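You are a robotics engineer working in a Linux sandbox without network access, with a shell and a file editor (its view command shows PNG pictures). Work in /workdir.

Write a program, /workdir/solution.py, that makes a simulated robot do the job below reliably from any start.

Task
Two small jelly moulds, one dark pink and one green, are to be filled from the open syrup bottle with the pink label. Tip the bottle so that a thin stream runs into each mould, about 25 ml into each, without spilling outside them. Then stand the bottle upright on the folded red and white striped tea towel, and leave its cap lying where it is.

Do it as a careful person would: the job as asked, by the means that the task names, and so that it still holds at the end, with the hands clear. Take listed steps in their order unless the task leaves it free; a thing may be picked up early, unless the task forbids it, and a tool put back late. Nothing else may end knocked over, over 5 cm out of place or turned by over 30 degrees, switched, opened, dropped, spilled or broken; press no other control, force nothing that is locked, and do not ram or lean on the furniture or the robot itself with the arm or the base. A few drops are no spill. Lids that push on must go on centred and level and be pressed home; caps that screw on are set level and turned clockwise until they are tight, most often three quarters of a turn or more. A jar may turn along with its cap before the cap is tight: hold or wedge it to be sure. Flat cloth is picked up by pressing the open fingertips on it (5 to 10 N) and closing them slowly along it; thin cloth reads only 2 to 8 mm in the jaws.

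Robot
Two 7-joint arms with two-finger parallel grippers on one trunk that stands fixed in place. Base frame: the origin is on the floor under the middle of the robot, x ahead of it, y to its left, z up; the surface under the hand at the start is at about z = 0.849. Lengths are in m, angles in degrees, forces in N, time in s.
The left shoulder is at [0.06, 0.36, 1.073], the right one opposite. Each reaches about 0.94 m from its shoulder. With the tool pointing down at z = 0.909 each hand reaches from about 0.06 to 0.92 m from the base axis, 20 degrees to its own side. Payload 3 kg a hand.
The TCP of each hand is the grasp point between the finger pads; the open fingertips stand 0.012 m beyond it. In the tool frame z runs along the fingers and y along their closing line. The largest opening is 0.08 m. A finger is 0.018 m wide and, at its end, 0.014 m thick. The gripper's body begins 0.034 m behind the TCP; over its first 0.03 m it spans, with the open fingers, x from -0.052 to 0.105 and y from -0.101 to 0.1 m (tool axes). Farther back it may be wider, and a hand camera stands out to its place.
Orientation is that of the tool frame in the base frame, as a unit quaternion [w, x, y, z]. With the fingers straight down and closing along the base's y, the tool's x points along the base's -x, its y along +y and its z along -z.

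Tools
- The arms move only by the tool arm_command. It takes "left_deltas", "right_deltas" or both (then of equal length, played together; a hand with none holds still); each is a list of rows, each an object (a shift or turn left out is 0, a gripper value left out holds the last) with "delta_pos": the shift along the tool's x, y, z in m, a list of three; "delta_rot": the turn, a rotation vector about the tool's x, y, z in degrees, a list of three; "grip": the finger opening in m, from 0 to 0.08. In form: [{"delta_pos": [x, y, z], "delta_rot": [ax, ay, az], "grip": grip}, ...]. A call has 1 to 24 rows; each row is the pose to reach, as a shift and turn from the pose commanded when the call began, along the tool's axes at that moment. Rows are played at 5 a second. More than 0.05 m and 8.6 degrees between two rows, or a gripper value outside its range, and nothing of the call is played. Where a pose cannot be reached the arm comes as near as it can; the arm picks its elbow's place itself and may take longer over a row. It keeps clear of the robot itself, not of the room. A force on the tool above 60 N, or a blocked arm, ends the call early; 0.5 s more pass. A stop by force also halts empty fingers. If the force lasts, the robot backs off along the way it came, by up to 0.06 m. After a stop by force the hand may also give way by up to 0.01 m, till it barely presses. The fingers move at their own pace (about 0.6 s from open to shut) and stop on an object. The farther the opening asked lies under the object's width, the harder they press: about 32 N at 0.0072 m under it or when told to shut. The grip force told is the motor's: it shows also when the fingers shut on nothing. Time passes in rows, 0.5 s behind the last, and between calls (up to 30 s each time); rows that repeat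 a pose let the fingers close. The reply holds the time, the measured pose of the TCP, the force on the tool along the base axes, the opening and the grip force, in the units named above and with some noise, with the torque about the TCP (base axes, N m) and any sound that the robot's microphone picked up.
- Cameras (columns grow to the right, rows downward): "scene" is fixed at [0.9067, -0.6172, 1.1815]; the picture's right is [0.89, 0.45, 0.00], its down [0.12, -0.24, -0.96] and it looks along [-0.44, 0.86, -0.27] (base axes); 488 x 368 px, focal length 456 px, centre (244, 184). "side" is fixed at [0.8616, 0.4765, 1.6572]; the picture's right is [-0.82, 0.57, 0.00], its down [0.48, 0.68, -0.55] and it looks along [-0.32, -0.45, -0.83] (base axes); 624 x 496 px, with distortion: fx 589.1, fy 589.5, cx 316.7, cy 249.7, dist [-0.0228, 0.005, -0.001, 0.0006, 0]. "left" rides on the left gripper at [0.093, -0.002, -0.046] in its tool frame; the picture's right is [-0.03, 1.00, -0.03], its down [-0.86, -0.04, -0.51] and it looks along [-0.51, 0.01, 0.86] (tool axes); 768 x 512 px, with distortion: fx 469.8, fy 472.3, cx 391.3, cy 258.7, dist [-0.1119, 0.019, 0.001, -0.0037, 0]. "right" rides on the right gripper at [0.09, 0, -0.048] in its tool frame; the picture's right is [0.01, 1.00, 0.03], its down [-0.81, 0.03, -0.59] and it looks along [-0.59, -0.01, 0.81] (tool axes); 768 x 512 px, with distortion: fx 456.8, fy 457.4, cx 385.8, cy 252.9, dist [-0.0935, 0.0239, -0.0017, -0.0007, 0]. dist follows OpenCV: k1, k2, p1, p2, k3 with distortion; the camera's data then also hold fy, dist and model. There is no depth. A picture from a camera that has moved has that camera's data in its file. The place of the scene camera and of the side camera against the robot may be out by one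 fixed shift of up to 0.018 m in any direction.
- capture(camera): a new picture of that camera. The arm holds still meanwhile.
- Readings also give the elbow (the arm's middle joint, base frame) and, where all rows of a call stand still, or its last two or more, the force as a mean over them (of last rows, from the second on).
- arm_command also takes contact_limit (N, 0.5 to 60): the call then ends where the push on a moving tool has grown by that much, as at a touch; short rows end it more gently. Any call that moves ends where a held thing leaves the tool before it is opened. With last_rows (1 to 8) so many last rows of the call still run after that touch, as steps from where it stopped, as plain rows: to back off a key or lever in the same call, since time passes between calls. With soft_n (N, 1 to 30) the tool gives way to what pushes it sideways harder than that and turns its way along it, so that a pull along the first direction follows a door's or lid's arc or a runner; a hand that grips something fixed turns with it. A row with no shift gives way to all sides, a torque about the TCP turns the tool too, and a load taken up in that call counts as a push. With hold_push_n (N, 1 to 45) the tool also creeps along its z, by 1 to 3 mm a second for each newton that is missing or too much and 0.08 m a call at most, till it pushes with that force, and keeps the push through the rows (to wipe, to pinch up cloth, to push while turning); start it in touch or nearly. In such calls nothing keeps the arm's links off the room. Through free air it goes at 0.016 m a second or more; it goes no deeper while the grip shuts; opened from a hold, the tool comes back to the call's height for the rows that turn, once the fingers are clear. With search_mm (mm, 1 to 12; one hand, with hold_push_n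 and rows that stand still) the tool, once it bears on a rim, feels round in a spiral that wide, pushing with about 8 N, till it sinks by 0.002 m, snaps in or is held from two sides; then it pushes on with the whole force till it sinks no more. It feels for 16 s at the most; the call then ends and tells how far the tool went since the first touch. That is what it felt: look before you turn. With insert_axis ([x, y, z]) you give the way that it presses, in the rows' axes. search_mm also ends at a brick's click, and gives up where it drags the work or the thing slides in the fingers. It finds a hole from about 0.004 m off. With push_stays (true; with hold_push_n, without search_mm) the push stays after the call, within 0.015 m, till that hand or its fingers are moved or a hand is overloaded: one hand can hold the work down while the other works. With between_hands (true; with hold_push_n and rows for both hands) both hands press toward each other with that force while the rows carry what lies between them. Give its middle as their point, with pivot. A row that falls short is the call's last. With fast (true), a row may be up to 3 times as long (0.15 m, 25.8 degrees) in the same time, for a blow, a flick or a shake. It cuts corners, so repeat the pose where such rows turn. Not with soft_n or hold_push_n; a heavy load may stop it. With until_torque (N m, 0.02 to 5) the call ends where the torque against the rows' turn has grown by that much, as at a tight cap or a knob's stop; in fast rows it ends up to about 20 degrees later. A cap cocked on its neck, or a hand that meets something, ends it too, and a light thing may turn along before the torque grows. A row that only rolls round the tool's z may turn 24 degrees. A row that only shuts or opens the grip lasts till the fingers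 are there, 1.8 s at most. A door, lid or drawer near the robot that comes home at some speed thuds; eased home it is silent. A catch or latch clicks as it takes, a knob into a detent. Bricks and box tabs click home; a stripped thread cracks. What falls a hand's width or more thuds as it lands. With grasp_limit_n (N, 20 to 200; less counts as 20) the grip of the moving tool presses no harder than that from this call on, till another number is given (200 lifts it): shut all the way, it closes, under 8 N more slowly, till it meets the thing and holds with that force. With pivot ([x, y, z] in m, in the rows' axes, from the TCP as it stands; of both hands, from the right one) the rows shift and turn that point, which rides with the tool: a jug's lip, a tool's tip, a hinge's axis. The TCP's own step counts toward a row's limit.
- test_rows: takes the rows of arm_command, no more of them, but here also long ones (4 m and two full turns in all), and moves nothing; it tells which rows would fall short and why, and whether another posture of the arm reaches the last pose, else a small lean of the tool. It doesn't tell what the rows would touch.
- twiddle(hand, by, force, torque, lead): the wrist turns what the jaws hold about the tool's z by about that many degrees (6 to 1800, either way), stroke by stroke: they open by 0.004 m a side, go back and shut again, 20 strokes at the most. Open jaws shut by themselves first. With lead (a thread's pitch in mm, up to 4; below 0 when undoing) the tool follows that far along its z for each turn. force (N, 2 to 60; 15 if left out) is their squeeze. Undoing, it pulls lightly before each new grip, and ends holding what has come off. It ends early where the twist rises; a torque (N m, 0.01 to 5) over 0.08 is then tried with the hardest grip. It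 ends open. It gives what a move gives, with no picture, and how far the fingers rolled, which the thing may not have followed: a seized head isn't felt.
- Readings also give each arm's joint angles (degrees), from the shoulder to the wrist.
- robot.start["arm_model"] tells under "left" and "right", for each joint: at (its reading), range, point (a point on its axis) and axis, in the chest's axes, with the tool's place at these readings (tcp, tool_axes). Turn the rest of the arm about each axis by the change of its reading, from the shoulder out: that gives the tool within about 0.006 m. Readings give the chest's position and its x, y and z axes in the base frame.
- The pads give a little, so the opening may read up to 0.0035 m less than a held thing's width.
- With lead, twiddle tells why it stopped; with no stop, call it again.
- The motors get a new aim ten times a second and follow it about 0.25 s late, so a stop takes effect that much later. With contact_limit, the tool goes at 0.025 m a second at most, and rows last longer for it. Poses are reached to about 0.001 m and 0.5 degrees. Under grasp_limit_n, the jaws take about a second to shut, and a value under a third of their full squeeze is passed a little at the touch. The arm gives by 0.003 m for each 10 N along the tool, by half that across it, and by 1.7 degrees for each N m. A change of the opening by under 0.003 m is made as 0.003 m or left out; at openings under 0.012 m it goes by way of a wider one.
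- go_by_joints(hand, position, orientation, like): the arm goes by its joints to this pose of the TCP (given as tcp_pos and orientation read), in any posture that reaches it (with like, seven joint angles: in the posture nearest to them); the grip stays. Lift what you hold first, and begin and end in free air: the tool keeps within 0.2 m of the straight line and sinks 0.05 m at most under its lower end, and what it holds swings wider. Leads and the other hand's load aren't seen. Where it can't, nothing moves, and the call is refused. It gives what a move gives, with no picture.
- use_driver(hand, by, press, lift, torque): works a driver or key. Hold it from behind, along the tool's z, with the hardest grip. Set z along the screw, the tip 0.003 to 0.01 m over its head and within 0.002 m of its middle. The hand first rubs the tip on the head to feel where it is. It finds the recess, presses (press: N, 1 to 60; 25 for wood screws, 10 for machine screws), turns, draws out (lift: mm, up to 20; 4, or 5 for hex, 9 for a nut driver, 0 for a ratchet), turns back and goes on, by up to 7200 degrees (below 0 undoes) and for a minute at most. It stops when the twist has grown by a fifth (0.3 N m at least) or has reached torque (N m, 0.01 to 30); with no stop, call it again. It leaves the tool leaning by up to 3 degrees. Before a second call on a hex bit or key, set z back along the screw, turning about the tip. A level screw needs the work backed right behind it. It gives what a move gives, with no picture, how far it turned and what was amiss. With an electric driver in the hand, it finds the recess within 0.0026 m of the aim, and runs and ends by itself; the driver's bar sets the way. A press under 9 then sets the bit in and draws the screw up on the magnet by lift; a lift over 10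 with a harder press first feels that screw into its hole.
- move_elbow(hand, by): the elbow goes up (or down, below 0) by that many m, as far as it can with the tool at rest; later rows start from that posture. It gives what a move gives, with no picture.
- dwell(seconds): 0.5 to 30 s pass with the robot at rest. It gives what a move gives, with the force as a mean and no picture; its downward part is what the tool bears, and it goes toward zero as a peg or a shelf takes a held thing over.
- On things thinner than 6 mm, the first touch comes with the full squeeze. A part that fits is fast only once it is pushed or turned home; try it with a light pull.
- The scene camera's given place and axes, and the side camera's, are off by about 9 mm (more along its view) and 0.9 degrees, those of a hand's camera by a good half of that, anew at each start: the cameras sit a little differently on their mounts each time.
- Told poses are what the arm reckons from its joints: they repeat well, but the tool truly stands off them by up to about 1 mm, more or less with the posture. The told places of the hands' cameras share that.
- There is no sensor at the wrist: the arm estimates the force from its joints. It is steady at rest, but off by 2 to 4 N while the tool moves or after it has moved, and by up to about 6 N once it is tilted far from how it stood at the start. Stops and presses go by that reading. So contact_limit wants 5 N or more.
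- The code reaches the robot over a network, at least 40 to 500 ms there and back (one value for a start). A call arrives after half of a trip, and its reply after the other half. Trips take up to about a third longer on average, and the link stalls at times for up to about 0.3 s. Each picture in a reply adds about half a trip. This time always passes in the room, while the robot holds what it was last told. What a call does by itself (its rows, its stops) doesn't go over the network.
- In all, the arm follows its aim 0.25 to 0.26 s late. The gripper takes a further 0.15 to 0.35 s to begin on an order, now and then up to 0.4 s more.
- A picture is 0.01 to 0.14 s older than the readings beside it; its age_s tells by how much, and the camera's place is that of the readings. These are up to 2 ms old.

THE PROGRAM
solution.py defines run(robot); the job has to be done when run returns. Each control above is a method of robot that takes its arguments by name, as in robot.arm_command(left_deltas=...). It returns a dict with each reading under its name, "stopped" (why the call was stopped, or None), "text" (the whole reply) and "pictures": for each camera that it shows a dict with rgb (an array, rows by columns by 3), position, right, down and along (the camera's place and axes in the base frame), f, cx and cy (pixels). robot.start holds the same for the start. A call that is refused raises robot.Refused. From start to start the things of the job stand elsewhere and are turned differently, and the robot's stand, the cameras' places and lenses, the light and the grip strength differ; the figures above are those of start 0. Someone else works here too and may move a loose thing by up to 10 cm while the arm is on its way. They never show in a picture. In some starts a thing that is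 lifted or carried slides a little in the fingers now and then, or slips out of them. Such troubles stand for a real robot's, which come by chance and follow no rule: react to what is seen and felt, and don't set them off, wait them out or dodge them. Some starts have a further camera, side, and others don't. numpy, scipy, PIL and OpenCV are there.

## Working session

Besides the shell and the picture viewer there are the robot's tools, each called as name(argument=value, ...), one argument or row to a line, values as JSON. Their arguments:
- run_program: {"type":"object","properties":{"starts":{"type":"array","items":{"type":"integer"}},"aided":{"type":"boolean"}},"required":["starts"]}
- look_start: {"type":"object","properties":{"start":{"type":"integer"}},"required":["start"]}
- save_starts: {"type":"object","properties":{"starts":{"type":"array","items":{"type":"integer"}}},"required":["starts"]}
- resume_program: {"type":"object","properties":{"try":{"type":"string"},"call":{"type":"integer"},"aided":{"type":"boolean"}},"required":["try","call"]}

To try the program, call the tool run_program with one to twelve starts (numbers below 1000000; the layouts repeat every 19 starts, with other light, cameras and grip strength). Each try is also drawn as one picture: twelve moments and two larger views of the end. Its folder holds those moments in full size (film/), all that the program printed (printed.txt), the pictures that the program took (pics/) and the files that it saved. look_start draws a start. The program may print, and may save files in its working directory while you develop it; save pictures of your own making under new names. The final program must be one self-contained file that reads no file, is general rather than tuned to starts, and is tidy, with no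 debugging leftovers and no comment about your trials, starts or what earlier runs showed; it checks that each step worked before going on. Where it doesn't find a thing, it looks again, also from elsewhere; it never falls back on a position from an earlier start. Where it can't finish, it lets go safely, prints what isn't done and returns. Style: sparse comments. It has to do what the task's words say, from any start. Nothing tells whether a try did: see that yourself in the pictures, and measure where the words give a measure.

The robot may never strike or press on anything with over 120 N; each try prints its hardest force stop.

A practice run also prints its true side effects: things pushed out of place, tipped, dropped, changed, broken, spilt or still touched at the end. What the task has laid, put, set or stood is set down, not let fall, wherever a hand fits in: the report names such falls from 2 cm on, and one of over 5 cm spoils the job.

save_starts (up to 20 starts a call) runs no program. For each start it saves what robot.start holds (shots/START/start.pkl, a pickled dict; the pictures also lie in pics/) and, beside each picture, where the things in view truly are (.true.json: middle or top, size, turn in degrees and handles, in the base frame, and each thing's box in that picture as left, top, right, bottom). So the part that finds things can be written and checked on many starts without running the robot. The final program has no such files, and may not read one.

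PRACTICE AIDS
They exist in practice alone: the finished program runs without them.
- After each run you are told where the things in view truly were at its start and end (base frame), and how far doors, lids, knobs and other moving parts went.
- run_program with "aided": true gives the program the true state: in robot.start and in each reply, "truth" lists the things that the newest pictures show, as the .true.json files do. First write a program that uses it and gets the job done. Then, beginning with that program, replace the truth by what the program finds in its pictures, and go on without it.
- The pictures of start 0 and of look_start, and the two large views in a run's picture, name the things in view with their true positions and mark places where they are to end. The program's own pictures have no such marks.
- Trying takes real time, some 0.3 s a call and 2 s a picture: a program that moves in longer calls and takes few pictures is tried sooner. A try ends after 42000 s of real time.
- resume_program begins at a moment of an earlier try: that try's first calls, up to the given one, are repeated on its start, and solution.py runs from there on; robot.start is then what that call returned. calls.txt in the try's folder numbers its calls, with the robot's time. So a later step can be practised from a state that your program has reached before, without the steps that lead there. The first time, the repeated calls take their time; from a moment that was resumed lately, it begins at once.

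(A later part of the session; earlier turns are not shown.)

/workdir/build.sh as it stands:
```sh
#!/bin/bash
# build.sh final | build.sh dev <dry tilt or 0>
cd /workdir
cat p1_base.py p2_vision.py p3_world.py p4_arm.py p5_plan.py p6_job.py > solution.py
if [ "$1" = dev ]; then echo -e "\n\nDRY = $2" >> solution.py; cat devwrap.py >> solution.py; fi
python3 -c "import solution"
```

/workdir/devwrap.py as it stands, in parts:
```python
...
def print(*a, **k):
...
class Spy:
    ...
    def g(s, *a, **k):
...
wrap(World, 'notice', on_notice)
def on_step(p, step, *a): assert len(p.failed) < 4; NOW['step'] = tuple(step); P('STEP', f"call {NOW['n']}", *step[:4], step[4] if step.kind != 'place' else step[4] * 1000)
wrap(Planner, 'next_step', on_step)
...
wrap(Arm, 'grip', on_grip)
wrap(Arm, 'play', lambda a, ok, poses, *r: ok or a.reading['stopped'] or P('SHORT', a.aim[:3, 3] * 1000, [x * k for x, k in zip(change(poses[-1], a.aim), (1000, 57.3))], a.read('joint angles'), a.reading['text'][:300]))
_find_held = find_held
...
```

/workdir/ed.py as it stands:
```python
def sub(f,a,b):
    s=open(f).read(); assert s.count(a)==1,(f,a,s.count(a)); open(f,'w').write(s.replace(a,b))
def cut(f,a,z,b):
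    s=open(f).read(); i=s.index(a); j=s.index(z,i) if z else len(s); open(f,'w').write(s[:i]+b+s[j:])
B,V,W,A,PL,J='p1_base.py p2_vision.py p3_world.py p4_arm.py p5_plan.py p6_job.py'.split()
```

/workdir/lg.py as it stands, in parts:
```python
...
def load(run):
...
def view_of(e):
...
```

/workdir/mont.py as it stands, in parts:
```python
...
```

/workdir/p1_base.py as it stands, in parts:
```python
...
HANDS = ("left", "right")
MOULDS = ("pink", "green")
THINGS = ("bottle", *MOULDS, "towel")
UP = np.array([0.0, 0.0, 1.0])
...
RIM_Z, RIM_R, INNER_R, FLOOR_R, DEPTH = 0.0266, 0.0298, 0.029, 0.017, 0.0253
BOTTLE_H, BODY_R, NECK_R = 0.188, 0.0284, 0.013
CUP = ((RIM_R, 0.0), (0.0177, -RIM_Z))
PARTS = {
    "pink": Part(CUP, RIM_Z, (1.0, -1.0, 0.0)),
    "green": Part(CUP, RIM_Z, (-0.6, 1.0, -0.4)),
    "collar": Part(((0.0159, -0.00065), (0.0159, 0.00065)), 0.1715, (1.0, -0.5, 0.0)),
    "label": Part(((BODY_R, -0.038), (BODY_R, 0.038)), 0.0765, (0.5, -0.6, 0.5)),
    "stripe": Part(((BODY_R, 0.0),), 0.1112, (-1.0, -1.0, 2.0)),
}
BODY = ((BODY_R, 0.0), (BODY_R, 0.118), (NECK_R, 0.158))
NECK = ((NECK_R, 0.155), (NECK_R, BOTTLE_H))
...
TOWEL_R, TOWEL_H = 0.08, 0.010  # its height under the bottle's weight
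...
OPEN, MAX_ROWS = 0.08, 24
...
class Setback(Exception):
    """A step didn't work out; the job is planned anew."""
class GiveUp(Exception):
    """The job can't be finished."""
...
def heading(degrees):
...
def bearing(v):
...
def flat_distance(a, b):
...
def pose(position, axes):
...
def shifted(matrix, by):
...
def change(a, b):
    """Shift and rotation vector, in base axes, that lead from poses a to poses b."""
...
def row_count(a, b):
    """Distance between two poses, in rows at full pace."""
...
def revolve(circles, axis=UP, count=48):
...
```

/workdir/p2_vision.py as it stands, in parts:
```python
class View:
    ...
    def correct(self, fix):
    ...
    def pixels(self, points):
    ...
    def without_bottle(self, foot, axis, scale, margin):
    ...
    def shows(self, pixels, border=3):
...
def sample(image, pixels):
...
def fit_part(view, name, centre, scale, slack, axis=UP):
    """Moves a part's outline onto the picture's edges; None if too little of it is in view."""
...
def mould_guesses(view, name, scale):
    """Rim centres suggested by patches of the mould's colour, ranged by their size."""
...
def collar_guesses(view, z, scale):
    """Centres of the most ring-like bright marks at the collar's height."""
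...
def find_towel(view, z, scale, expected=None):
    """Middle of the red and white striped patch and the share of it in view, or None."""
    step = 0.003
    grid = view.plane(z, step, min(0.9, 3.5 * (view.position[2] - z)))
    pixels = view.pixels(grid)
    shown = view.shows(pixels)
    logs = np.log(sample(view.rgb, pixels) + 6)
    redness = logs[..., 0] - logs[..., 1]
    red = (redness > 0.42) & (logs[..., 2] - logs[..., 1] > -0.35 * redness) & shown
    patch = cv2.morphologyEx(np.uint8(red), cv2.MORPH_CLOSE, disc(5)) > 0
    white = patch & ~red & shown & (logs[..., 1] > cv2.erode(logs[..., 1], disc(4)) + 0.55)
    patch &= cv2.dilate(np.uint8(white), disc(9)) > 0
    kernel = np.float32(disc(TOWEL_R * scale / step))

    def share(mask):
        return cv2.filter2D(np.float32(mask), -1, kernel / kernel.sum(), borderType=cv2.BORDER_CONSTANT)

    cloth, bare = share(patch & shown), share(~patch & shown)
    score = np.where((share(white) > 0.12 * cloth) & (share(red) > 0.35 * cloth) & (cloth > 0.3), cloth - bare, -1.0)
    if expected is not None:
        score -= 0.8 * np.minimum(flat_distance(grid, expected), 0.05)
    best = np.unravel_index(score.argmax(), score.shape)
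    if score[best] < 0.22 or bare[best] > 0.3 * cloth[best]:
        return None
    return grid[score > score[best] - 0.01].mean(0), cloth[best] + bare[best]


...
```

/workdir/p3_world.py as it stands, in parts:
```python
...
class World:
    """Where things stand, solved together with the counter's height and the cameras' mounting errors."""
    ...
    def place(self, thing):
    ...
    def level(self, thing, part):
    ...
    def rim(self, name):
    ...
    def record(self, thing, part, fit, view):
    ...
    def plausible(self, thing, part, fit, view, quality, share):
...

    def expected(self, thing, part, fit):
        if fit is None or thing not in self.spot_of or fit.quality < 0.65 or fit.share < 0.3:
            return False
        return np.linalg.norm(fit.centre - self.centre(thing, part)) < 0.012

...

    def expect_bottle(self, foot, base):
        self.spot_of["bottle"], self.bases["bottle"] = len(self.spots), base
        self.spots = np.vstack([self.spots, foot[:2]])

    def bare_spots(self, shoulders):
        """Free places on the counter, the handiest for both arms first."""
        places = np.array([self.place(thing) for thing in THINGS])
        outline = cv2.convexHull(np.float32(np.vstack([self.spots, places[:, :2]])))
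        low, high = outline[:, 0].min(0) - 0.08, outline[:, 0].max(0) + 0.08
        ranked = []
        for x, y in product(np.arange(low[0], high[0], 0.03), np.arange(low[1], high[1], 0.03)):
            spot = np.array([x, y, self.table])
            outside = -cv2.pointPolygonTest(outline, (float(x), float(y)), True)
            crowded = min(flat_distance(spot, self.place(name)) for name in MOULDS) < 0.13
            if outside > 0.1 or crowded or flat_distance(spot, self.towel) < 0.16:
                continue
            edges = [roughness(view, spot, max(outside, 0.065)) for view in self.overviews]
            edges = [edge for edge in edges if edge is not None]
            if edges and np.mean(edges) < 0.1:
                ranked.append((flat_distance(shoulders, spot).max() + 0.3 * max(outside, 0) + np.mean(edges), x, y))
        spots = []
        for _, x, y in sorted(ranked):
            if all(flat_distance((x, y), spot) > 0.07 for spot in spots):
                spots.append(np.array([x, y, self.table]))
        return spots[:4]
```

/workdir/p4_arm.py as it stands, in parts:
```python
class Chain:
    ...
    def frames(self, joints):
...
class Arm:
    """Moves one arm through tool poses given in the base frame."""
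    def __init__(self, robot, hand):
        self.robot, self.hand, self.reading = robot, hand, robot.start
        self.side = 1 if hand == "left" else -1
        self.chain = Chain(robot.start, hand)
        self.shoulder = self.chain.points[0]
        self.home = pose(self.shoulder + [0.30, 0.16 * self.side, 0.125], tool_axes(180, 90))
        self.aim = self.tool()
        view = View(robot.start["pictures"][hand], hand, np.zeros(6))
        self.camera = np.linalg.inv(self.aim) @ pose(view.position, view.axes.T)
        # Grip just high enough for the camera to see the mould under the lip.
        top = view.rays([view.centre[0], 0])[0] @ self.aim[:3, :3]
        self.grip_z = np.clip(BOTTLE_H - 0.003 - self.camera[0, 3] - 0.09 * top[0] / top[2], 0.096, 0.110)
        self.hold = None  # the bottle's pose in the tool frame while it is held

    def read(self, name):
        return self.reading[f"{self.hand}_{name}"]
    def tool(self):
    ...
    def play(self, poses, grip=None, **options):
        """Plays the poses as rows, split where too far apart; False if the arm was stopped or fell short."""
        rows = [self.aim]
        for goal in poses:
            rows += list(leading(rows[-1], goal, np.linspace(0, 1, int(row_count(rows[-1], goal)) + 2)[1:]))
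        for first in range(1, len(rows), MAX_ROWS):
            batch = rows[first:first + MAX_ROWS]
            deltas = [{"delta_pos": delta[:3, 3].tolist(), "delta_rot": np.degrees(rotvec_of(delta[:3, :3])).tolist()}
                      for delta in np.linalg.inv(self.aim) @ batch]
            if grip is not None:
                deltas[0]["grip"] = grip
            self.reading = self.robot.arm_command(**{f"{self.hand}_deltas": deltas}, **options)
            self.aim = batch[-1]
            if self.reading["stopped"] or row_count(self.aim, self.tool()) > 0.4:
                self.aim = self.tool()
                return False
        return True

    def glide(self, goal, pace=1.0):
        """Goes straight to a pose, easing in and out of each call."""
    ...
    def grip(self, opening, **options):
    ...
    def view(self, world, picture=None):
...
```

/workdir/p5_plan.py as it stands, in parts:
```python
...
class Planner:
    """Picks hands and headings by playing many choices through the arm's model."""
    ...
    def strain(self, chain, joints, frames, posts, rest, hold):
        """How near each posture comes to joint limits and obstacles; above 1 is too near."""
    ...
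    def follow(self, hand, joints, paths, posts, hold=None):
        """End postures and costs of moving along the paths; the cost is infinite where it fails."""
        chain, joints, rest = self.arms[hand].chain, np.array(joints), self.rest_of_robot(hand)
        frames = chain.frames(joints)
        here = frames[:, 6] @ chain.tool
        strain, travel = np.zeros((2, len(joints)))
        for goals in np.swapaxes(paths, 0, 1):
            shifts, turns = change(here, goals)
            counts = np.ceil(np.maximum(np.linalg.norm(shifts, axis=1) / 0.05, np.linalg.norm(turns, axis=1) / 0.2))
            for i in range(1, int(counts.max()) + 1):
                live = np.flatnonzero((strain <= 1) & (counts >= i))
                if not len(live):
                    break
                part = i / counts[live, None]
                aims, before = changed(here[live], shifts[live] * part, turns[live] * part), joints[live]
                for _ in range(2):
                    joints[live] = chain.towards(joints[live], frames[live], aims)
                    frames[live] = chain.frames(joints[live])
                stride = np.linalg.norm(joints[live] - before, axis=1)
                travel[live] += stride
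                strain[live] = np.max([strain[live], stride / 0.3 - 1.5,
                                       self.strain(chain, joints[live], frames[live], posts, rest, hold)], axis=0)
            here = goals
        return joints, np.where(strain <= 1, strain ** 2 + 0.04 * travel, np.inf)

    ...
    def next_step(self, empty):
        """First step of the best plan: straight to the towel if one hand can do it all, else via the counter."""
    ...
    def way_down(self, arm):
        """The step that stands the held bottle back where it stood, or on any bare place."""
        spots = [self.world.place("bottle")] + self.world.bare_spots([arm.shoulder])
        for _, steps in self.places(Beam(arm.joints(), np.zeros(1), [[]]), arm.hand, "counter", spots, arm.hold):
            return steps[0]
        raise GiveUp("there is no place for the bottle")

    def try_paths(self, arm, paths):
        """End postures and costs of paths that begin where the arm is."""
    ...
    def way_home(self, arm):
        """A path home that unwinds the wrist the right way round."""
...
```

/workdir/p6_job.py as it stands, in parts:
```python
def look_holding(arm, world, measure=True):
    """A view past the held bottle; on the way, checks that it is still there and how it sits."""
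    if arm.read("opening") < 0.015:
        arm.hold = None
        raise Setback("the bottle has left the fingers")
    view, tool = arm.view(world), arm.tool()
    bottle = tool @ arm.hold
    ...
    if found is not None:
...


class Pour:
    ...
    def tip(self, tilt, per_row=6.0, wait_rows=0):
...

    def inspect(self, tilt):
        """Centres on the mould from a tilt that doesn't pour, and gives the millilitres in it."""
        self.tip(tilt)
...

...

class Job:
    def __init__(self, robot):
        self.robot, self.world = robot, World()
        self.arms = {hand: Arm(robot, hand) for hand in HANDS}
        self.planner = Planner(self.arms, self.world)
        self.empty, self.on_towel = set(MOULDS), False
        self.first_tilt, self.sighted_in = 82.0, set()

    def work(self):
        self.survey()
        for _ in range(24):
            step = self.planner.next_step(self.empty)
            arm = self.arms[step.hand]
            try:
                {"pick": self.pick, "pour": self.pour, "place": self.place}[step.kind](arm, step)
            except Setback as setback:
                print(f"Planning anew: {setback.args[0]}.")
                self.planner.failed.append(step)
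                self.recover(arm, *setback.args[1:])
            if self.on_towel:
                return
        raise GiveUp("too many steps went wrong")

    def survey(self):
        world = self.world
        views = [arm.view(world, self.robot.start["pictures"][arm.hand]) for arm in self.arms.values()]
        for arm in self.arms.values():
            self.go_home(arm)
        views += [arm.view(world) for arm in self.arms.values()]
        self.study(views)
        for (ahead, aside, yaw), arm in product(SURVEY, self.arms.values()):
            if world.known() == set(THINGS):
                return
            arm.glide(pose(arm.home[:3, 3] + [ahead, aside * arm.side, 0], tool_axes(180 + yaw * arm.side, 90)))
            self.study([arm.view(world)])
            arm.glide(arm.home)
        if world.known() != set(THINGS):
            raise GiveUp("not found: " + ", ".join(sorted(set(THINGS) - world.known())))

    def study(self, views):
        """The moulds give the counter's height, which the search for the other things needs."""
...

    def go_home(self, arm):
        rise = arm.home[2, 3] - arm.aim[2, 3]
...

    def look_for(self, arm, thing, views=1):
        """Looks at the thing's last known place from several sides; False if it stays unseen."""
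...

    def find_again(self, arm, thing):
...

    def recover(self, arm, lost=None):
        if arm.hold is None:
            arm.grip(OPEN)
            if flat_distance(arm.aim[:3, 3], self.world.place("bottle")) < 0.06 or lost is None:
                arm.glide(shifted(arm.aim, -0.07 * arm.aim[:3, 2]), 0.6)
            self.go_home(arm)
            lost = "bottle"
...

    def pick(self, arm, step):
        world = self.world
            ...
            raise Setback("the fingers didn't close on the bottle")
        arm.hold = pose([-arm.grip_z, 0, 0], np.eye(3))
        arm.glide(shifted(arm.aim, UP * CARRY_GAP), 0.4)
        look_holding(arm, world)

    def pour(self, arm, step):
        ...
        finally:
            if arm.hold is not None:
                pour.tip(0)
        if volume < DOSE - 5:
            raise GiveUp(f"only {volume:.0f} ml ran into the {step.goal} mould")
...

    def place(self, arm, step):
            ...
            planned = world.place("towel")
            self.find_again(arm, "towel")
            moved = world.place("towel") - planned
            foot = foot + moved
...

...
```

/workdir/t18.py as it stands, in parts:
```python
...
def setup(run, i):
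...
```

```bash
cd /workdir && python3 - <<'EOF'
from t18 import *
j,e=setup('012_start20',17); a=j.arms['left']
up=shifted(a.aim,UP*(a.home[2,3]-a.aim[2,3]))
q,c=j.planner.try_paths(a,[[up]]); print(np.degrees(q),c); a.aim=up; a.reading['left_joint angles']=np.degrees(q[0])
p=j.planner.way_home(a); print([ (g[:3,3]*1000, g[:3,0]*100) for g in p])
for k in (1,2):
    q,c=j.planner.try_paths(a,[p[:k]]); print(np.degrees(q),c,(a.chain.frames(q)[0,6]@a.chain.tool)[:3,3]*1000)
EOF
python3 - <<'EOF'
from ed import *
sub(PL,"""                travel[live] += stride
                strain[live] = np.max([strain[live], stride / 0.3 - 1.5,
""","""                miss = np.linalg.norm((frames[live, 6] @ chain.tool - aims)[:, :3, 3], axis=1)
                travel[live] += stride
                strain[live] = np.max([strain[live], stride / 0.3 - 1.5, miss / 0.004,
""")
EOF
python3 - <<'EOF'
from t18 import *
j,e=setup('012_start20',17); a=j.arms['left']
up=shifted(a.aim,UP*(a.home[2,3]-a.aim[2,3]))
q,c=j.planner.try_paths(a,[[up]]); print(np.degrees(q),c); a.aim=up; a.reading['left_joint angles']=np.degrees(q[0])
p=j.planner.way_home(a); print([ (g[:3,3]*1000, g[:3,0]*100) for g in p])
for k in (1,2):
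    q,c=j.planner.try_paths(a,[p[:k]]); print(np.degrees(q),c,(a.chain.frames(q)[0,6]@a.chain.tool)[:3,3]*1000)
EOF
cut -c1-150 runs/012_start32/trace.txt | tail -24; python3 lg.py 3 512 012_start30:6 012_start32:20,26-32 012_start20:17
```

```text
[[  18.8   49.7   56.1   59.6 -104.    93.6  -86. ]] [0.]
[(array([ 535.1,  209.4, 1197.8]), array([  0., 100.,   0.])), (array([ 359.9,  520. , 1197.8]), array([-100.,    0.,    0.]))]
[[-74.6  43.2 116.  110.1 -38.   91.8 -42.2]] [0.1] [ 535.1  209.4 1197.8]
[[-136.1   64.9  138.2  133.   -38.1  101.9   14.1]] [0.2] [ 359.9  520.  1197.8]
[[  18.8   49.7   56.1   59.6 -104.    93.6  -86. ]] [0.]
[(array([ 535.1,  209.4, 1197.8]), array([  0., 100.,   0.])), (array([ 359.9,  520. , 1197.8]), array([-100.,    0.,    0.]))]
[[-74.6  43.2 116.  110.1 -38.   91.8 -42.2]] [0.1] [ 535.1  209.4 1197.8]
[[-136.1   64.9  138.2  133.   -38.1  101.9   14.1]] [0.2] [ 359.9  520.  1197.8]
 172.0   450 #25 held [-0.1 -0.4 -1.4] [-0.   0.1] 0.0559
 172.0   450 STEP call 83 place right towel 0 [933.7 -59.8 893.1]
 178.7   468 #26 held [-0.4 -0.2 -1.6] [0.  0.4] 0.0559
 178.7   468 #26 r -pink -green towel[18.7  2.2] z-1.1 s1.021 n4 [ 0.5  1.3 -2.   6.8 -1.4  3.5]
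 181.7   500 >> Planning anew: the towel isn't where it was.
 181.7   500 STEP call 87 place right towel 0 [940.6 -62.6 893.1]
 185.4   511 #27 held [-0.5 -0.2 -0.9] [-0.1  0.1] 0.0558
 185.4   511 #27 r -pink -green towel[-7.  43.7] z-1.1 s1.021 n4 [ 0.5  1.3 -2.   6.8 -1.4  3.5]
 188.5   517 >> Planning anew: the towel isn't where it was.
 188.5   517 STEP call 91 place right towel 0 [922.7 -19.  893.1]
 192.5   528 #28 held [-0.5 -0.3  0.4] [-0.   0.6] 0.0553
 192.5   528 #28 r -pink -green -towel z-1.1 s1.021 n4 [ 0.5  1.3 -2.   6.8 -1.4  3.5]
 198.3   542 #29 held [-0.6 -0.4  1.4] [-0.   0.4] 0.0553
 198.3   542 #29 r -pink -green -towel z-1.1 s1.021 n4 [ 0.5  1.3 -2.   6.8 -1.4  3.5]
 204.5   557 #30 held [-0.2 -0.2  0.4] [0.1 0.9] 0.0553
 204.5   557 #30 r pink[ 1.  -0.1] -green -towel z-1.1 s1.021 n4 [ 0.4  1.3 -1.9  6.8 -1.6  3.4]
 211.2   573 #31 held [-0.6 -0.   1.4] [-0.  -0.1] 0.0553
 211.2   573 #31 r -pink -green -towel z-1.1 s1.021 n4 [ 0.4  1.3 -1.9  6.8 -1.6  3.4]
 214.8   581 >> Not done (lost from sight: towel): the bottle isn't on the towel.
 219.5   594 #32 held [-0.4 -0.   1.3] [-0.  -0.8] 0.0553
 224.6   604 STOPPED stopped in row 10 (right hand): the force on the tool change [0.6, 0.8, 0.0] [3.6, 2.5, -0.1]
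 226.5   608 grip 0.0801 0.0 z 0.1072 [2.7, 3.0, 0.2] foot -0.1340081357236178
 230.6   622 #33 r bottle[ 0.3 -1.1] towel[-2.8  2.8] z-1.1 s1.020 n5 [ 0.4  1.3 -1.9  6.8 -1.6  3.4]
 241.2   655 END
```

View /workdir/v/a.png

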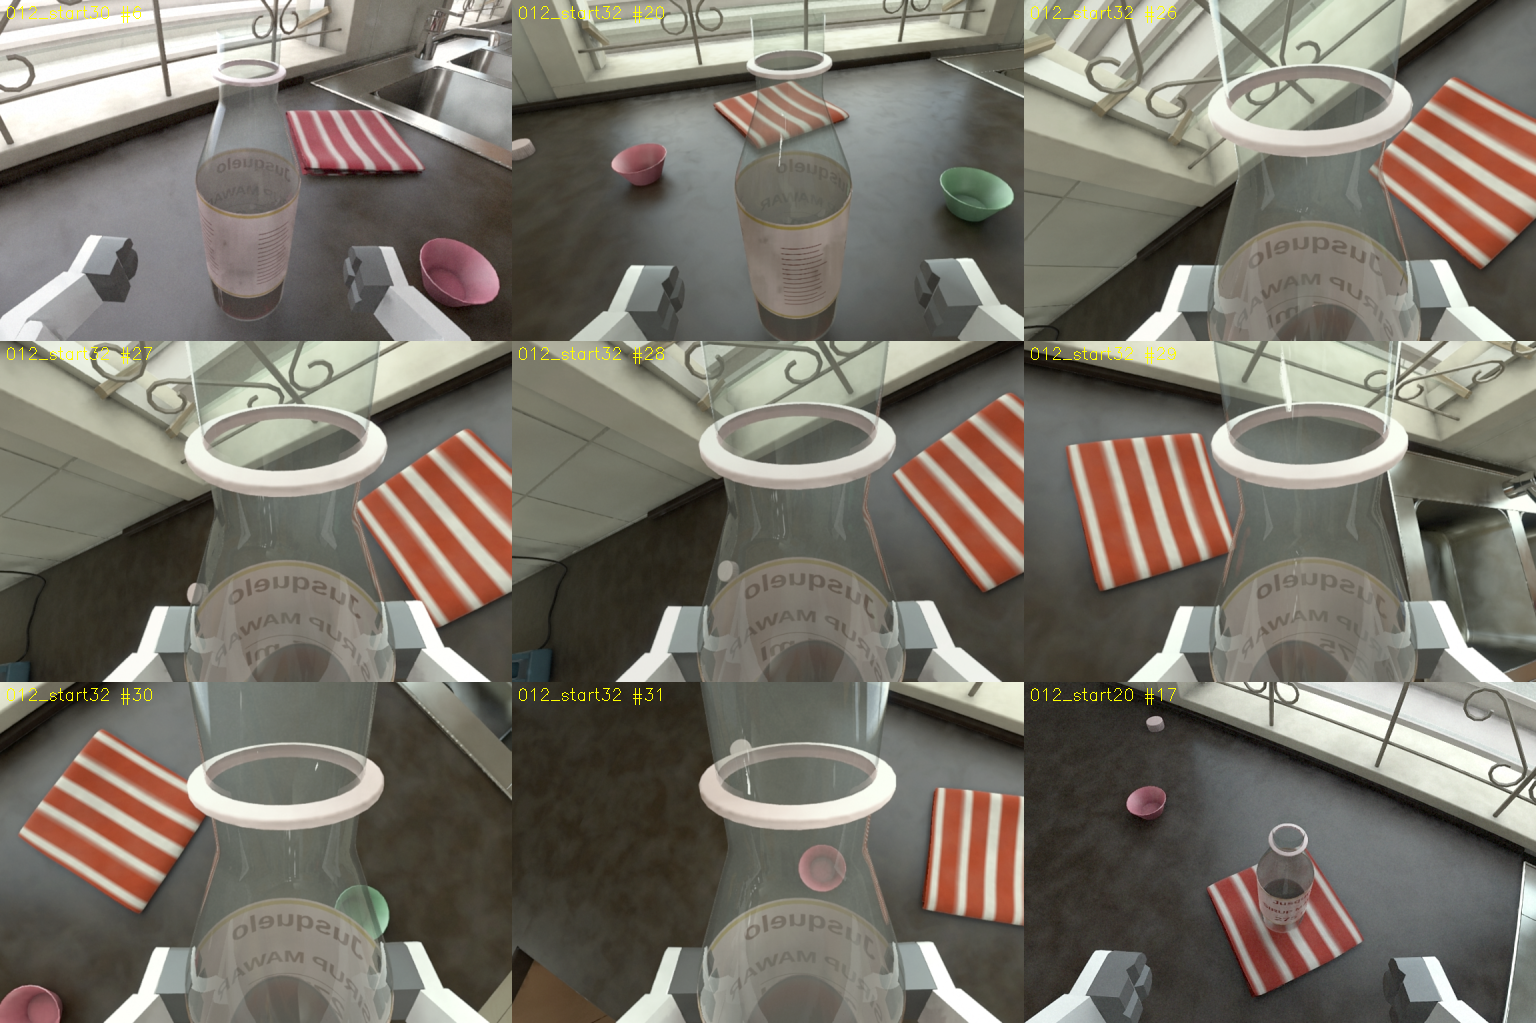

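```bash
cd /workdir && cat > t19.py <<'EOF'
from lg import *
import glob,os
for run,i in (('012_start30',6),('012_start32',20),('012_start20',17)):
    e=load(run)[i]; v=view_of(e); foot=e['places']['bottle']
    for part,slack in (('label',.006),('collar',.003),('collar',.006),('stripe',.004)):
        c=foot+UP*PARTS[part].height*e['scale']; f=fit_part(v,part,c,e['scale'],slack)
        print(run,i,part,None if f is None else ((f.centre-c)*1000,round(f.quality,2),round(f.share,2)))
# towel hue over all starts
from summ import truth
rows=[]
for run in sorted(glob.glob('runs/01[02]*')):
    if not os.path.exists(run+'/log.pkl'): continue
    out=[]
    for e in load(run[5:]):
        if 'towel' not in e['true']: continue
        v=view_of(e)
        if e['hold'] is not None: b=e['tool']@e['hold']; v=v.without_bottle(b[:3,3],b[:3,0],1,0.001)
        c=np.array(e['true']['towel']['centre']); g=c+np.stack([*np.meshgrid(*[np.arange(-.05,.05,.003)]*2),np.zeros((34,34))],-1)
        px=v.pixels(g); sh=v.shows(px)&((g-v.position)@v.axes[2]>0.05)
        if sh.mean()<0.8: continue
        l=np.log(sample(v.rgb,px)+6)[sh]; r=l[:,0]-l[:,1]; b=l[:,2]-l[:,1]; m=r>np.percentile(r,55)
        out.append((np.median(r[m]),np.median(b[m]/r[m])))
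    out=np.array(out)
    if len(out): print(run,len(out),np.percentile(out[:,0],(20,80))*100,out[out[:,0]>.4,1].min().round(2),out[out[:,0]>.4,1].max().round(2))
EOF
python3 t19.py
```

```text
012_start30 6 label (array([ 1.9, -2.1, -5.2]), np.float64(0.61), np.float64(1.0))
012_start30 6 collar (array([ 3.2, -3.9, -2.3]), np.float64(0.39), np.float64(1.0))
012_start30 6 collar (array([-15.8,  15.6,   9.5]), np.float64(0.41), np.float64(1.0))
012_start30 6 stripe (array([ 3.6, -3.6, -3.2]), np.float64(0.91), np.float64(1.0))
012_start32 20 label (array([ 2.2, -0.5, -5. ]), np.float64(0.58), np.float64(1.0))
012_start32 20 collar (array([-0.9,  0.3, -0.1]), np.float64(0.64), np.float64(1.0))
012_start32 20 collar (array([-0.9,  0.3, -0.1]), np.float64(0.64), np.float64(1.0))
012_start32 20 stripe (array([ 3.3, -0.9, -2. ]), np.float64(0.85), np.float64(1.0))
012_start20 17 label (array([ 5.4, -5.8, -8. ]), np.float64(0.45), np.float64(1.0))
012_start20 17 collar (array([ 0.7,  0.4, -2.4]), np.float64(0.06), np.float64(1.0))
012_start20 17 collar (array([ 5.2, -6.5, -3.1]), np.float64(1.0), np.float64(1.0))
012_start20 17 stripe (array([ 7.7, -4.7, -9. ]), np.float64(0.55), np.float64(1.0))
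runs/010_start1 2 [68.  72.5] 0.03 0.19
runs/010_start11 2 [82.  91.3] -0.0 0.03
runs/010_start13 25 [65.9 66.4] 0.09 0.19
runs/010_start14 14 [70.3 96.8] 0.06 0.19
runs/010_start18 3 [92.8 99.1] 0.01 0.06
runs/010_start2 10 [76.7 94.3] 0.2 0.28
runs/010_start4 7 [66.9 87.5] -0.2 0.06
runs/010_start6 3 [91.2 98.9] 0.08 0.12
runs/010_start7 9 [61.  83.7] -0.0 0.11
runs/010_start8 7 [52.5 79.5] 0.0 0.05
runs/010_start9 2 [58.3 58.7] 0.21 0.25
runs/012_start20 3 [ 85.2 100.6] -0.08 -0.01
runs/012_start21 6 [67.5 82.2] -0.12 0.02
runs/012_start26 8 [48.8 74. ] -0.26 0.21
runs/012_start30 12 [81.3 98.3] 0.18 0.22
runs/012_start31 9 [ 90.2 107. ] 0.12 0.17
runs/012_start32 17 [67.7 95.9] -0.4 -0.19
```

```bash
cd /workdir && cat > t20.py <<'EOF'
from lg import *
import glob,os
rng=np.random.default_rng(0); T=[];N=[]
def q(v,foot,s):
    out=[]
    for part,slack in (('label',.006),('collar',.003),('collar',.006),('stripe',.004)):
        c=foot+UP*PARTS[part].height*s; f=fit_part(v,part,c,s,slack)
        out.append(0 if f is None or f.share<.3 or np.linalg.norm(f.centre-c)>.012 else f.quality)
    return out
for run in sorted(glob.glob('runs/01[02]*')):
    if not os.path.exists(run+'/log.pkl'): continue
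    for i,e in enumerate(load(run[5:])):
        if e['hold'] is not None or 'bottle' not in e['true'] or 'bottle' not in e['places'] or flat_distance(e['true']['bottle']['centre'],e['places']['bottle'])>.01: continue
        v=view_of(e); foot=e['places']['bottle']
        if not v.shows(v.pixels(foot+UP*.1)): continue
        T.append(q(v,foot,e['scale']))
        if max(T[-1][:2])<.7: print(run,i,np.array(T[-1])*100)
        for k in range(4): N.append(q(v,foot+heading(rng.uniform(0,360))*rng.uniform(.02,.08),e['scale']))
T=np.array(T);N=np.array(N);print(len(T))
print(np.percentile(T,(0,5,20,50),axis=0)*100); print(np.percentile(N,(50,90,99,100),axis=0)*100)
EOF
python3 t20.py
```

```text
runs/010_start14 16 [54.2 56.2  0.  86.5]
runs/010_start4 2 [67.7 28.1  0.   0. ]
runs/010_start8 6 [58.3  0.   0.  88.5]
runs/012_start20 17 [ 44.8   6.2 100.    0. ]
runs/012_start30 6 [61.5 38.5  0.  90.6]
runs/012_start32 19 [52.1  0.   0.  86.5]
runs/012_start32 20 [58.3 63.5 63.5 85.4]
250
[[  0.    0.    0.    0. ]
 [ 49.8   0.    0.    0. ]
 [ 77.1  30.   90.4   0. ]
 [ 89.6  96.4 100.   13.5]]
[[ 4.2  4.2  1.   8.3]
 [12.5 19.8 16.7 21.9]
 [29.1 33.3 32.3 29.2]
 [36.5 58.3 59.4 37.5]]
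```

```bash
cd /workdir && python3 - <<'EOF'
from ed import *
sub(V,"red = (redness > 0.42) & (logs[..., 2] - logs[..., 1] > -0.35 * redness) & shown","red = (redness > 0.38) & (logs[..., 2] - logs[..., 1] > -0.7 * redness) & shown")
EOF
cat > t21.py <<'EOF'
from lg import *
import glob,os
E=[];miss=0
for run in sorted(glob.glob('runs/'+sys.argv[1]+'*')):
    if not os.path.exists(run+'/log.pkl'): continue
    for i,e in enumerate(load(run[5:])):
        if 'towel' not in e['true'] or e['table'] is None: continue
        v=view_of(e); c=np.array(e['true']['towel']['centre'])
        if e['hold'] is not None: b=e['tool']@e['hold']; v=v.without_bottle(b[:3,3],b[:3,0],e['scale'],0.001)
        elif 'bottle' in e['places']: v=v.without_bottle(e['places']['bottle'],UP,e['scale'],.003)
        g=c+revolve([(.02,0),(.05,0),(.07,0)]); vis=(v.shows(v.pixels(g))&((g-v.position)@v.axes[2]>0.05)).mean()
        f=find_towel(v,e['table']+TOWEL_H,e['scale'],e['places'].get('towel'))
        if f and f[1]>.6:
            E.append(flat_distance(f[0],c)*1000)
            if E[-1]>12: print(run,i,'err',E[-1].round(),f[1].round(2),vis.round(2))
        elif vis>.8: print(run,i,'miss',f,vis.round(2),(v.position-c)*1000)
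print(len(E),np.percentile(E,(50,90,100)))
EOF
python3 t21.py '01[02]'; sed -n 1,40p t13.py
```

```text
runs/010_start13 2 err 16.0 1.0 1.0
runs/010_start13 29 err 12.0 1.0 1.0
runs/010_start13 35 err 12.0 1.0 1.0
runs/010_start13 37 err 13.0 1.0 1.0
runs/010_start13 39 err 13.0 1.0 1.0
runs/010_start13 41 err 12.0 1.0 1.0
runs/010_start13 43 err 13.0 1.0 1.0
runs/010_start13 45 err 12.0 1.0 1.0
runs/010_start13 49 err 12.0 1.0 1.0
runs/010_start14 2 err 14.0 0.85 0.84
runs/010_start2 2 err 20.0 0.61 0.51
runs/010_start7 2 err 14.0 1.0 1.0
runs/010_start7 3 err 16.0 1.0 1.0
runs/010_start8 5 err 16.0 0.98 1.0
runs/010_start8 6 err 18.0 0.93 1.0
runs/010_start8 7 err 18.0 0.77 0.88
runs/010_start9 3 err 16.0 1.0 1.0
runs/012_start20 2 err 17.0 1.0 1.0
runs/012_start21 2 err 17.0 0.76 0.81
runs/012_start26 2 err 17.0 0.91 0.89
runs/012_start26 20 err 13.0 0.86 0.92
runs/012_start26 25 miss None 1.0 [-426.5  538.7  322.6]
runs/012_start32 2 err 13.0 1.0 1.0
127 [ 6.9 13.3 20.5]
import solution; solution.P=lambda *a:0
from solution import *
import pickle,types,time
from summ import truth
N={v:k for k,v in NAMES.items()}
for s in range(0,38):
    d=pickle.load(open(f'shots/{s}/start.pkl','rb')); T=truth(s); j=Job(types.SimpleNamespace(start=d)); w=j.world; t0=time.time()
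    j.study([a.view(w,d['pictures'][a.hand]) for a in j.arms.values()]); z0,z1=T[N['bottle']]['foot_top_z']
    print(s,*[f"{n}{(w.place(n)[:2]-T[N[n]]['centre'][:2])*1000}" if n in w.known() else '-'+n for n in THINGS],f'z{((w.table or 0)-z0)*1000:.0f} s{w.scale-(z1-z0)/.188:.3f} n{len(w.spots)}',round(time.time()-t0,1))
    if s in (7,9,13,14) and len(w.known())==4: print([np.round(x[:2]*1000) for x in w.bare_spots([a.shoulder for a in j.arms.values()])],time.time()-t0)
```

```bash
cd /workdir && python3 - <<'EOF'
from ed import *
sub(B,"BOTTLE_H, BODY_R, NECK_R = 0.188, 0.0284, 0.013\n","BOTTLE_H, BODY_R, NECK_R, SHOULDER_Z, NECK_Z = 0.188, 0.0284, 0.013, 0.118, 0.161\n")
sub(B,"BODY = ((BODY_R, 0.0), (BODY_R, 0.118),","BODY = ((BODY_R, 0.0), (BODY_R, SHOULDER_Z),")
cut(W,"    def expected(","    def expect_bottle",'''    def expected(self, thing, part, fit, quality=0.65):
        if fit is None or thing not in self.spot_of or fit.quality < quality or fit.share < 0.3:
            return False
        return np.linalg.norm(fit.centre - self.centre(thing, part)) < 0.012

    def sight_mould(self, view, name):
        guesses = mould_guesses(view, name, self.scale) + ([self.rim(name)] if name in self.spot_of else [])
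        fits = [fit for fit in (fit_part(view, name, guess, self.scale, 0.008) for guess in guesses)
                if self.plausible(name, name, fit, view, 0.6, 0.5) or self.expected(name, name, fit)]
        if fits:
            self.record(name, name, max(fits, key=lambda fit: fit.quality), view)
        return bool(fits)

    def sight_bottle(self, view):
        """One part is proof enough where the bottle is expected; elsewhere it takes collar and label."""
        if "bottle" in self.spot_of:
            fits = {part: fit_part(view, part, self.centre("bottle", part), self.scale, 0.006)
                    for part in ("label", "collar", "stripe")}
            there = any(self.expected("bottle", part, fits[part], 0.48) for part in ("label", "stripe"))
            sharp = [part for part in ("label", "collar") if self.expected("bottle", part, fits[part])]
            for part in sharp:
                self.record("bottle", part, fits[part], view)
            if there or sharp:
                return True
        for centre in collar_guesses(view, self.level("bottle", "collar"), self.scale):
            collar = fit_part(view, "collar", centre, self.scale, 0.003)
            label = fit_part(view, "label", np.append(centre[:2], self.level("bottle", "label")), self.scale, 0.01)
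            if (self.plausible("bottle", "collar", collar, view, 0.45, 0.5)
                    and self.plausible("bottle", "label", label, view, 0.35, 0.3)
                    and flat_distance(label.centre, centre) < 0.035):
                self.record("bottle", "label", label, view)
                self.record("bottle", "collar", collar, view)
                return True
        return False

    def sight_towel(self, view):
        found = find_towel(view, self.table + TOWEL_H * self.scale, self.scale, self.towel)
        if found is not None:
            self.towel = found
        return found is not None

    def notice(self, view, things, bottle_stands=True):
        """Takes in which of the things the view shows, and gives those."""
        seen = set()
        for thing in THINGS:
            if thing not in things or (self.table is None and thing not in MOULDS):
                continue
            view.correct(self.fixes[view.hand])
            clear = view
            if bottle_stands and "bottle" in self.spot_of:
                clear = view.without_bottle(self.place("bottle"), UP, self.scale, 0.003)
            if thing in MOULDS:
                there = self.sight_mould(clear, thing)
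            else:
                there = self.sight_bottle(view) if thing == "bottle" else self.sight_towel(clear)
            if there:
                seen.add(thing)
        return seen

''')
sub(V,'"""Middle of the red and white striped patch and the share of it in view, or None."""','"""Middle of the red and white striped patch; None unless most of it is in view."""')
sub(V,"""    if score[best] < 0.22 or bare[best] > 0.3 * cloth[best]:
        return None
    return grid[score > score[best] - 0.01].mean(0), cloth[best] + bare[best]
""","""    if score[best] < 0.22 or bare[best] > 0.3 * cloth[best] or cloth[best] + bare[best] < 0.6:
        return None
    return grid[score > score[best] - 0.01].mean(0)
""")
sub(W,'''    def expect_bottle(self, foot, base):
        self.spot_of["bottle"], self.bases["bottle"] = len(self.spots), base
''','''    def ground(self, point):
        """The point on the counter, or on the towel, below a point."""
        on_towel = flat_distance(point, self.towel) < TOWEL_R * self.scale
        return np.append(point[:2], self.table + TOWEL_H * self.scale * on_towel)

    def expect_bottle(self, foot):
        self.spot_of["bottle"], self.bases["bottle"] = len(self.spots), foot[2] - self.table
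''')
sub(W,'''            crowded = min(flat_distance(spot, self.place(name)) for name in MOULDS) < 0.13
            if outside > 0.1 or crowded or flat_distance(spot, self.towel) < 0.16:
''','''            if outside > 0.1 or self.room_at(spot) < 0.1:
''')
sub(W,'''    def bare_spots(''','''    def room_at(self, spot):
        moulds = [flat_distance(spot, self.place(name)) - RIM_R for name in MOULDS]
        return min(*moulds, flat_distance(spot, self.towel) - 0.06)

    def bare_spots(''')
sub(PL,'''        spots = [self.world.place("bottle")] + self.world.bare_spots([arm.shoulder])
''','''        former, spots = self.world.place("bottle"), self.world.bare_spots([arm.shoulder])
        if self.world.room_at(former) > 0.05:
            spots.insert(0, former)
''')
sub(A,'''        self.hold = None  # the bottle's pose in the tool frame while it is held
''','''        self.hold = None  # the bottle's pose in the tool frame while it is held
        self.width = 0.0
''')
sub(A,'''            self.aim = batch[-1]
            if self.reading["stopped"] or row_count(self.aim, self.tool()) > 0.4:
                self.aim = self.tool()
                return False
        return True
''','''            arrived = not self.reading["stopped"] and row_count(batch[-1], self.tool()) < 0.4
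            self.aim = batch[-1] if arrived else self.tool()
            self.check_hold()
            if not arrived:
                return False
        return True

    def check_hold(self):
        """Fingers that have closed further are round the neck, or empty."""
        if self.hold is not None and self.read("opening") < self.width - 0.004:
            self.width = self.read("opening")
            self.hold = pose([-NECK_Z, 0, 0], np.eye(3)) if self.width > NECK_R else None
            raise Setback("the bottle slipped")
''')
cut(J,"def look_holding","    view, tool =",'''def look_holding(arm, world, measure=True):
    """A view past the held bottle; on the way, checks how it sits in the fingers."""
''')
cut(J,"class Job:","    def survey(",'''class Job:
    def __init__(self, robot):
        self.robot, self.world = robot, World()
        self.arms = {hand: Arm(robot, hand) for hand in HANDS}
        self.planner = Planner(self.arms, self.world)
        self.empty, self.on_towel = set(MOULDS), False
        self.first_tilt, self.sighted_in = 82.0, set()
        self.busy, self.lost = None, set()

    def work(self):
        self.survey()
        for _ in range(30):
            try:
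                self.recover()
                self.take(self.planner.next_step(self.empty))
            except Setback as setback:
                print(f"Planning anew: {setback.args[0]}.")
                self.lost.update(setback.args[1:])
            if self.on_towel:
                return
        raise GiveUp("too many steps went wrong")

    def take(self, step):
        self.busy = self.arms[step.hand]
        self.planner.failed.append(step)
        {"pick": self.pick, "pour": self.pour, "place": self.place}[step.kind](self.busy, step)
        self.planner.failed.pop()

    def recover(self):
        """Puts down a bottle that has slid too far, draws back an empty hand, and finds what is lost."""
        arm = self.busy
        if arm and arm.hold is not None and -arm.hold[0, 3] > SHOULDER_Z:
            foot = (arm.aim @ arm.hold)[:3, 3]
            if foot[2] > self.world.ground(foot)[2] + 0.008:
                self.take(self.planner.way_down(arm))
            else:
                arm.hold = None
        if arm and arm.hold is None and row_count(arm.aim, arm.home) > 0.5:
            if arm.read("opening") < OPEN - 0.005:
                self.release(arm, self.world.ground(arm.aim[:3, 3]))
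                self.lost.add("bottle")
            self.withdraw(arm)
        for thing in sorted(self.lost):
            self.find_again(arm, thing)
            self.lost.discard(thing)

''')
cut(J,"    def go_home(","    def look_for(",'''    def release(self, arm, foot):
        arm.hold = None
        arm.grip(OPEN)
        self.world.expect_bottle(foot)

    def withdraw(self, arm):
        """Backs away from the bottle, if the fingers are near it, and goes home."""
        gap = flat_distance(arm.aim[:3, 3], self.world.place("bottle"))
        if gap < 0.06 and arm.aim[2, 3] < self.world.table + BOTTLE_H + 0.03:
            arm.glide(shifted(arm.aim, -0.07 * heading(bearing(arm.aim[:3, 2]))), 0.5)
        self.go_home(arm)

    def go_home(self, arm):
        risen = shifted(arm.aim, UP * (arm.home - arm.aim)[2, 3])
        if risen[2, 3] > arm.aim[2, 3] + 0.02:
            with suppress(Setback):
                arm.glide(risen)
        turned = np.linalg.norm(change(arm.aim, arm.home)[1]) > 0.5
        for goal in self.planner.way_home(arm) if turned and self.world.table is not None else [arm.home]:
            arm.glide(goal)

''')
cut(J,"    def recover(self, arm, lost","    def pick(","")
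sub(J,'''        arm.hold = pose([-arm.grip_z, 0, 0], np.eye(3))
''','''        arm.hold, arm.width = pose([-arm.grip_z, 0, 0], np.eye(3)), arm.read("opening")
''')
sub(J,'''            self.find_again(arm, "towel")
''','''            self.look_for(arm, "towel")
''')
sub(J,'''        self.go_home(arm)
        if "bottle" not in seen:
            self.find_again(arm, "bottle")
''','''        with suppress(Setback):
            self.go_home(arm)
        if "bottle" not in seen:
            self.find_again(arm, "bottle")
''')
sub(J,'''        arm.grip(OPEN)
        arm.hold = None
        self.world.expect_bottle(foot, foot[2] - self.world.table)
''','''        self.release(arm, foot)
''')
sub(J,'''                    self.go_home(arm)
                    break
''','''                    arm.grip(OPEN)
                    self.go_home(arm)
                    break
''')
D='devwrap.py'
sub(D,", a.reading['text'][:300]))","))")
sub(D,"assert len(p.failed) < 4","assert len(p.failed) < 5")
EOF
./build.sh dev 66 && python3 t13.py | cut -c1-130
```

```text
0 bottle[ 9.9 -6.8] pink[4.7 5. ] green[ 9.2 -9.4] towel[ 5.  -5.7] z-15 s0.015 n3 0.3
1 -bottle pink[ -2.5 -12.5] green[-5.4  5.8] towel[-13.8   7.5] z7 s0.002 n2 0.3
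2 bottle[-6.   0.9] pink[-7.   1.5] green[-6.7  1.2] towel[-9.7 -1.4] z5 s-0.002 n3 0.3
3 -bottle -pink -green -towel z-864 s-0.000 n0 0.1
4 bottle[-2.5  3.2] pink[ 3.9 -1.6] green[ 2.5 -3.8] towel[ 1.9 -4.7] z-1 s0.017 n3 0.3
5 bottle[-3.6 -2.4] pink[-3.   0.7] green[-2.8  4.5] towel[-7.8 -7.5] z3 s-0.013 n3 0.3
6 bottle[-4.1 -4.5] pink[-5.2 -4.1] green[-3.8 -3. ] towel[-12.2 -16.9] z6 s-0.003 n3 0.3
7 -bottle pink[-10.4  -8.6] green[-4.1 -5.8] towel[-12.4  -1. ] z2 s-0.021 n2 0.2
8 bottle[0.6 0.3] pink[-0.4  0.7] green[-0.1  3.4] towel[-19.1   5.7] z-6 s0.010 n3 0.2
9 bottle[-2.8 -0.4] pink[-3.8  2.8] green[-5.6  1.3] towel[-15.8  -6.2] z11 s-0.007 n3 0.3
[array([581., 100.]), array([671.,  40.]), array([731., -20.]), array([ 701., -110.])] 0.3218264579772949
10 bottle[-9.  -3.2] pink[-11.2  -3.8] green[ 6.  -6.2] towel[-5.3 -5.9] z6 s-0.010 n3 0.2
11 -bottle pink[-2.2 -1.7] green[-1.4 -2.1] towel[-9.9 -0.7] z0 s-0.000 n2 0.3
12 bottle[ 3.3 -5.1] pink[ 2.6 -7.9] -green towel[-0.8 -4.6] z-1 s0.016 n2 0.2
13 -bottle pink[-24.6 -11.7] green[-15.8  -0.2] towel[-28.8  -2.6] z17 s-0.016 n2 0.2
14 bottle[1.2 0.8] pink[-3.1  2.7] green[-3.1 -7.1] towel[-12.6 -16. ] z3 s-0.008 n3 0.2
[array([711., 111.]), array([771.,  21.]), array([621., 321.]), array([621., 411.])] 0.311018705368042
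15 -bottle pink[ 0.1 -5.6] green[ 0.4 -2.3] towel[-5.2 -6.4] z-2 s0.008 n2 0.2
16 bottle[ 1.  -0.6] pink[ 2.2 -0.7] green[-3.2  4.9] towel[-4.8 -1. ] z-2 s-0.001 n3 0.3
17 bottle[5.4 6.4] pink[4.9 4.5] green[ 4.3 -2.9] towel[12. -3.] z-8 s0.016 n3 0.3
18 bottle[ 1.8 -6.3] pink[ 5.  -4.5] green[ 4.9 -3.8] towel[ 2.6 -2.9] z-0 s-0.000 n3 0.2
19 bottle[ 1.6 -3. ] pink[ 0. -2.] green[ 1.8 -3.3] towel[-4.4  1.3] z3 s0.005 n3 0.2
20 -bottle -pink green[-2.5  8.1] towel[-6.3  7.9] z3 s0.000 n1 0.2
21 bottle[2.4 4.6] pink[2.6 3.4] green[3.3 3.1] towel[-2.5 -0.4] z0 s0.011 n3 0.3
22 bottle[2.4 2.7] pink[ 3.2 -3.4] green[ 1.3 -5.7] towel[1.3 2. ] z2 s0.022 n3 0.3
23 bottle[2.3 0.3] pink[ 3.6 -2.9] green[ 5.5 -3. ] towel[-6.5  1.9] z-4 s0.002 n3 0.3
24 bottle[-6.  -3.9] pink[-6.6  1.8] green[-5.1  3.6] towel[-23.1  -8.5] z6 s-0.017 n3 0.2
25 bottle[-6.3  0.3] pink[-6.3  1.2] green[-6.9 -0.5] towel[-15.3 -12.5] z-1 s0.006 n3 0.3
26 bottle[ 0.8 -2. ] pink[ 1.9 -0.5] green[ 5.6 -0.4] towel[-0.7  4.3] z2 s-0.009 n3 0.3
27 bottle[-10.7   5.4] -pink green[-4.9 -3.8] towel[-31.4   4.6] z7 s-0.018 n2 0.2
28 bottle[1.4 0.3] pink[0.6 1. ] green[-0.2  0.3] towel[-6.   2.9] z-1 s0.005 n3 0.4
29 bottle[ 2.8 -5.4] pink[ 1.2 -5.3] green[ 2.1 -4.4] towel[-9.5 -3.5] z-7 s-0.000 n3 0.3
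30 bottle[4.7 1.4] pink[3.8 0.9] green[4. 1.] towel[ 0.9 -0.5] z-7 s0.014 n3 0.3
31 bottle[4.3 4.1] pink[6.2 0.1] -green towel[3.9 6.2] z-5 s0.016 n2 0.2
32 bottle[ 3.3 -0.2] pink[2.9 1.1] green[0.4 0.1] towel[-4.1 -1.1] z-7 s0.006 n3 0.3
33 bottle[0.8 4.3] pink[3.8 2.5] green[11.7 -4.6] towel[ 4.5 -2.5] z-10 s0.018 n3 0.3
34 -bottle pink[ 0.7 -0.6] green[ 0.1 -3.8] towel[-1.2 -3.9] z-7 s0.016 n2 0.2
35 bottle[-5.   1.3] pink[-4.2  4.8] green[-4.1  7. ] towel[-8.  -4.9] z7 s-0.015 n3 0.2
36 bottle[3.3 1.2] pink[ 2.3 -0.7] green[ 3.  -1.6] towel[ 0.2 -2.8] z-2 s0.012 n3 0.2
37 bottle[ 0.8 -1. ] pink[3.  1.8] -green towel[-6.9  4.7] z-1 s-0.000 n2 0.2
```

```bash
cd /workdir && python3 - <<'EOF'
from ed import *
sub(J,'''    def inspect(self, tilt):''','''    def straighten(self):
        if self.arm.hold is not None:
            self.tilt = np.degrees(np.arccos(min((self.arm.aim @ self.arm.hold)[2, 0], 1)))
            self.tip(0)

    def inspect(self, tilt):''')
sub(J,'''            if arm.hold is not None:
                pour.tip(0)
''','''            pour.straighten()
''')
EOF
./build.sh dev 0
```

```text
(no output)
```

run_program(
  starts=[21,31],
  aided=true,
)

```text
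start 21: the program ran to its end; ended at 226 s after 138 calls; force stops 0; side effects: none; picture: runs/013_start21/film.png
truly, at the start (base frame, m): table rose syrup bottle middle [0.577, 0.408, 0.988], turned 62.0 degrees; pink jelly mould middle [0.584, 0.169, 0.906], turned 175.0 degrees; green jelly mould middle [0.579, 0.272, 0.906], turned 132.0 degrees; folded tea towel middle [0.834, 0.331, 0.9]
truly, at the end (base frame, m): table rose syrup bottle middle [0.831, 0.332, 0.999], turned 46.0 degrees; pink jelly mould middle [0.583, 0.168, 0.906], turned 175.0 degrees; green jelly mould middle [0.579, 0.272, 0.906], turned 132.0 degrees; folded tea towel middle [0.834, 0.331, 0.9]
Planning anew: the green mould isn't under the lip.
Planning anew: the left arm was held up.
The pink mould holds about 32.1 ml.
Planning anew: the green mould isn't under the lip.
The green mould holds about 39.7 ml.
Done: both moulds are filled and the bottle stands on the towel.

start 31: the program ran to its end; ended at 131 s after 116 calls; force stops 0; side effects: none; picture: runs/013_start31/film.png
truly, at the start (base frame, m): table rose syrup bottle middle [0.515, -0.35, 0.953], turned 134.0 degrees; pink jelly mould middle [0.522, -0.575, 0.874], turned -99.0 degrees; green jelly mould middle [0.284, -0.724, 0.874], turned 178.0 degrees; folded tea towel middle [0.73, -0.479, 0.868]
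truly, at the end (base frame, m): table rose syrup bottle middle [0.72, -0.477, 0.962], turned 118.0 degrees; pink jelly mould middle [0.522, -0.575, 0.874], turned -99.0 degrees; green jelly mould middle [0.284, -0.724, 0.874], turned 178.0 degrees; folded tea towel middle [0.722, -0.479, 0.868]; scale pan middle [0.735, 0.601, 1.049], slid to 0.002 (shut 0.0, open 0.024)
truly, parts that move: scale pan slides from 0 (shut) to 24 (open) mm: 2 at the start, 2 to 2 on the way, 2 at the end; sink window first slat turns from 0 (shut) to 70 (open) degrees: 60 at the start, 60 to 60 on the way, 60 at the end; sink window second slat turns from 0 (shut) to 70 (open) degrees: 60 at the start, 60 to 60 on the way, 60 at the end
The green mould holds about 25.9 ml.
The pink mould holds about 22.9 ml.
Done: both moulds are filled and the bottle stands on the towel.
```

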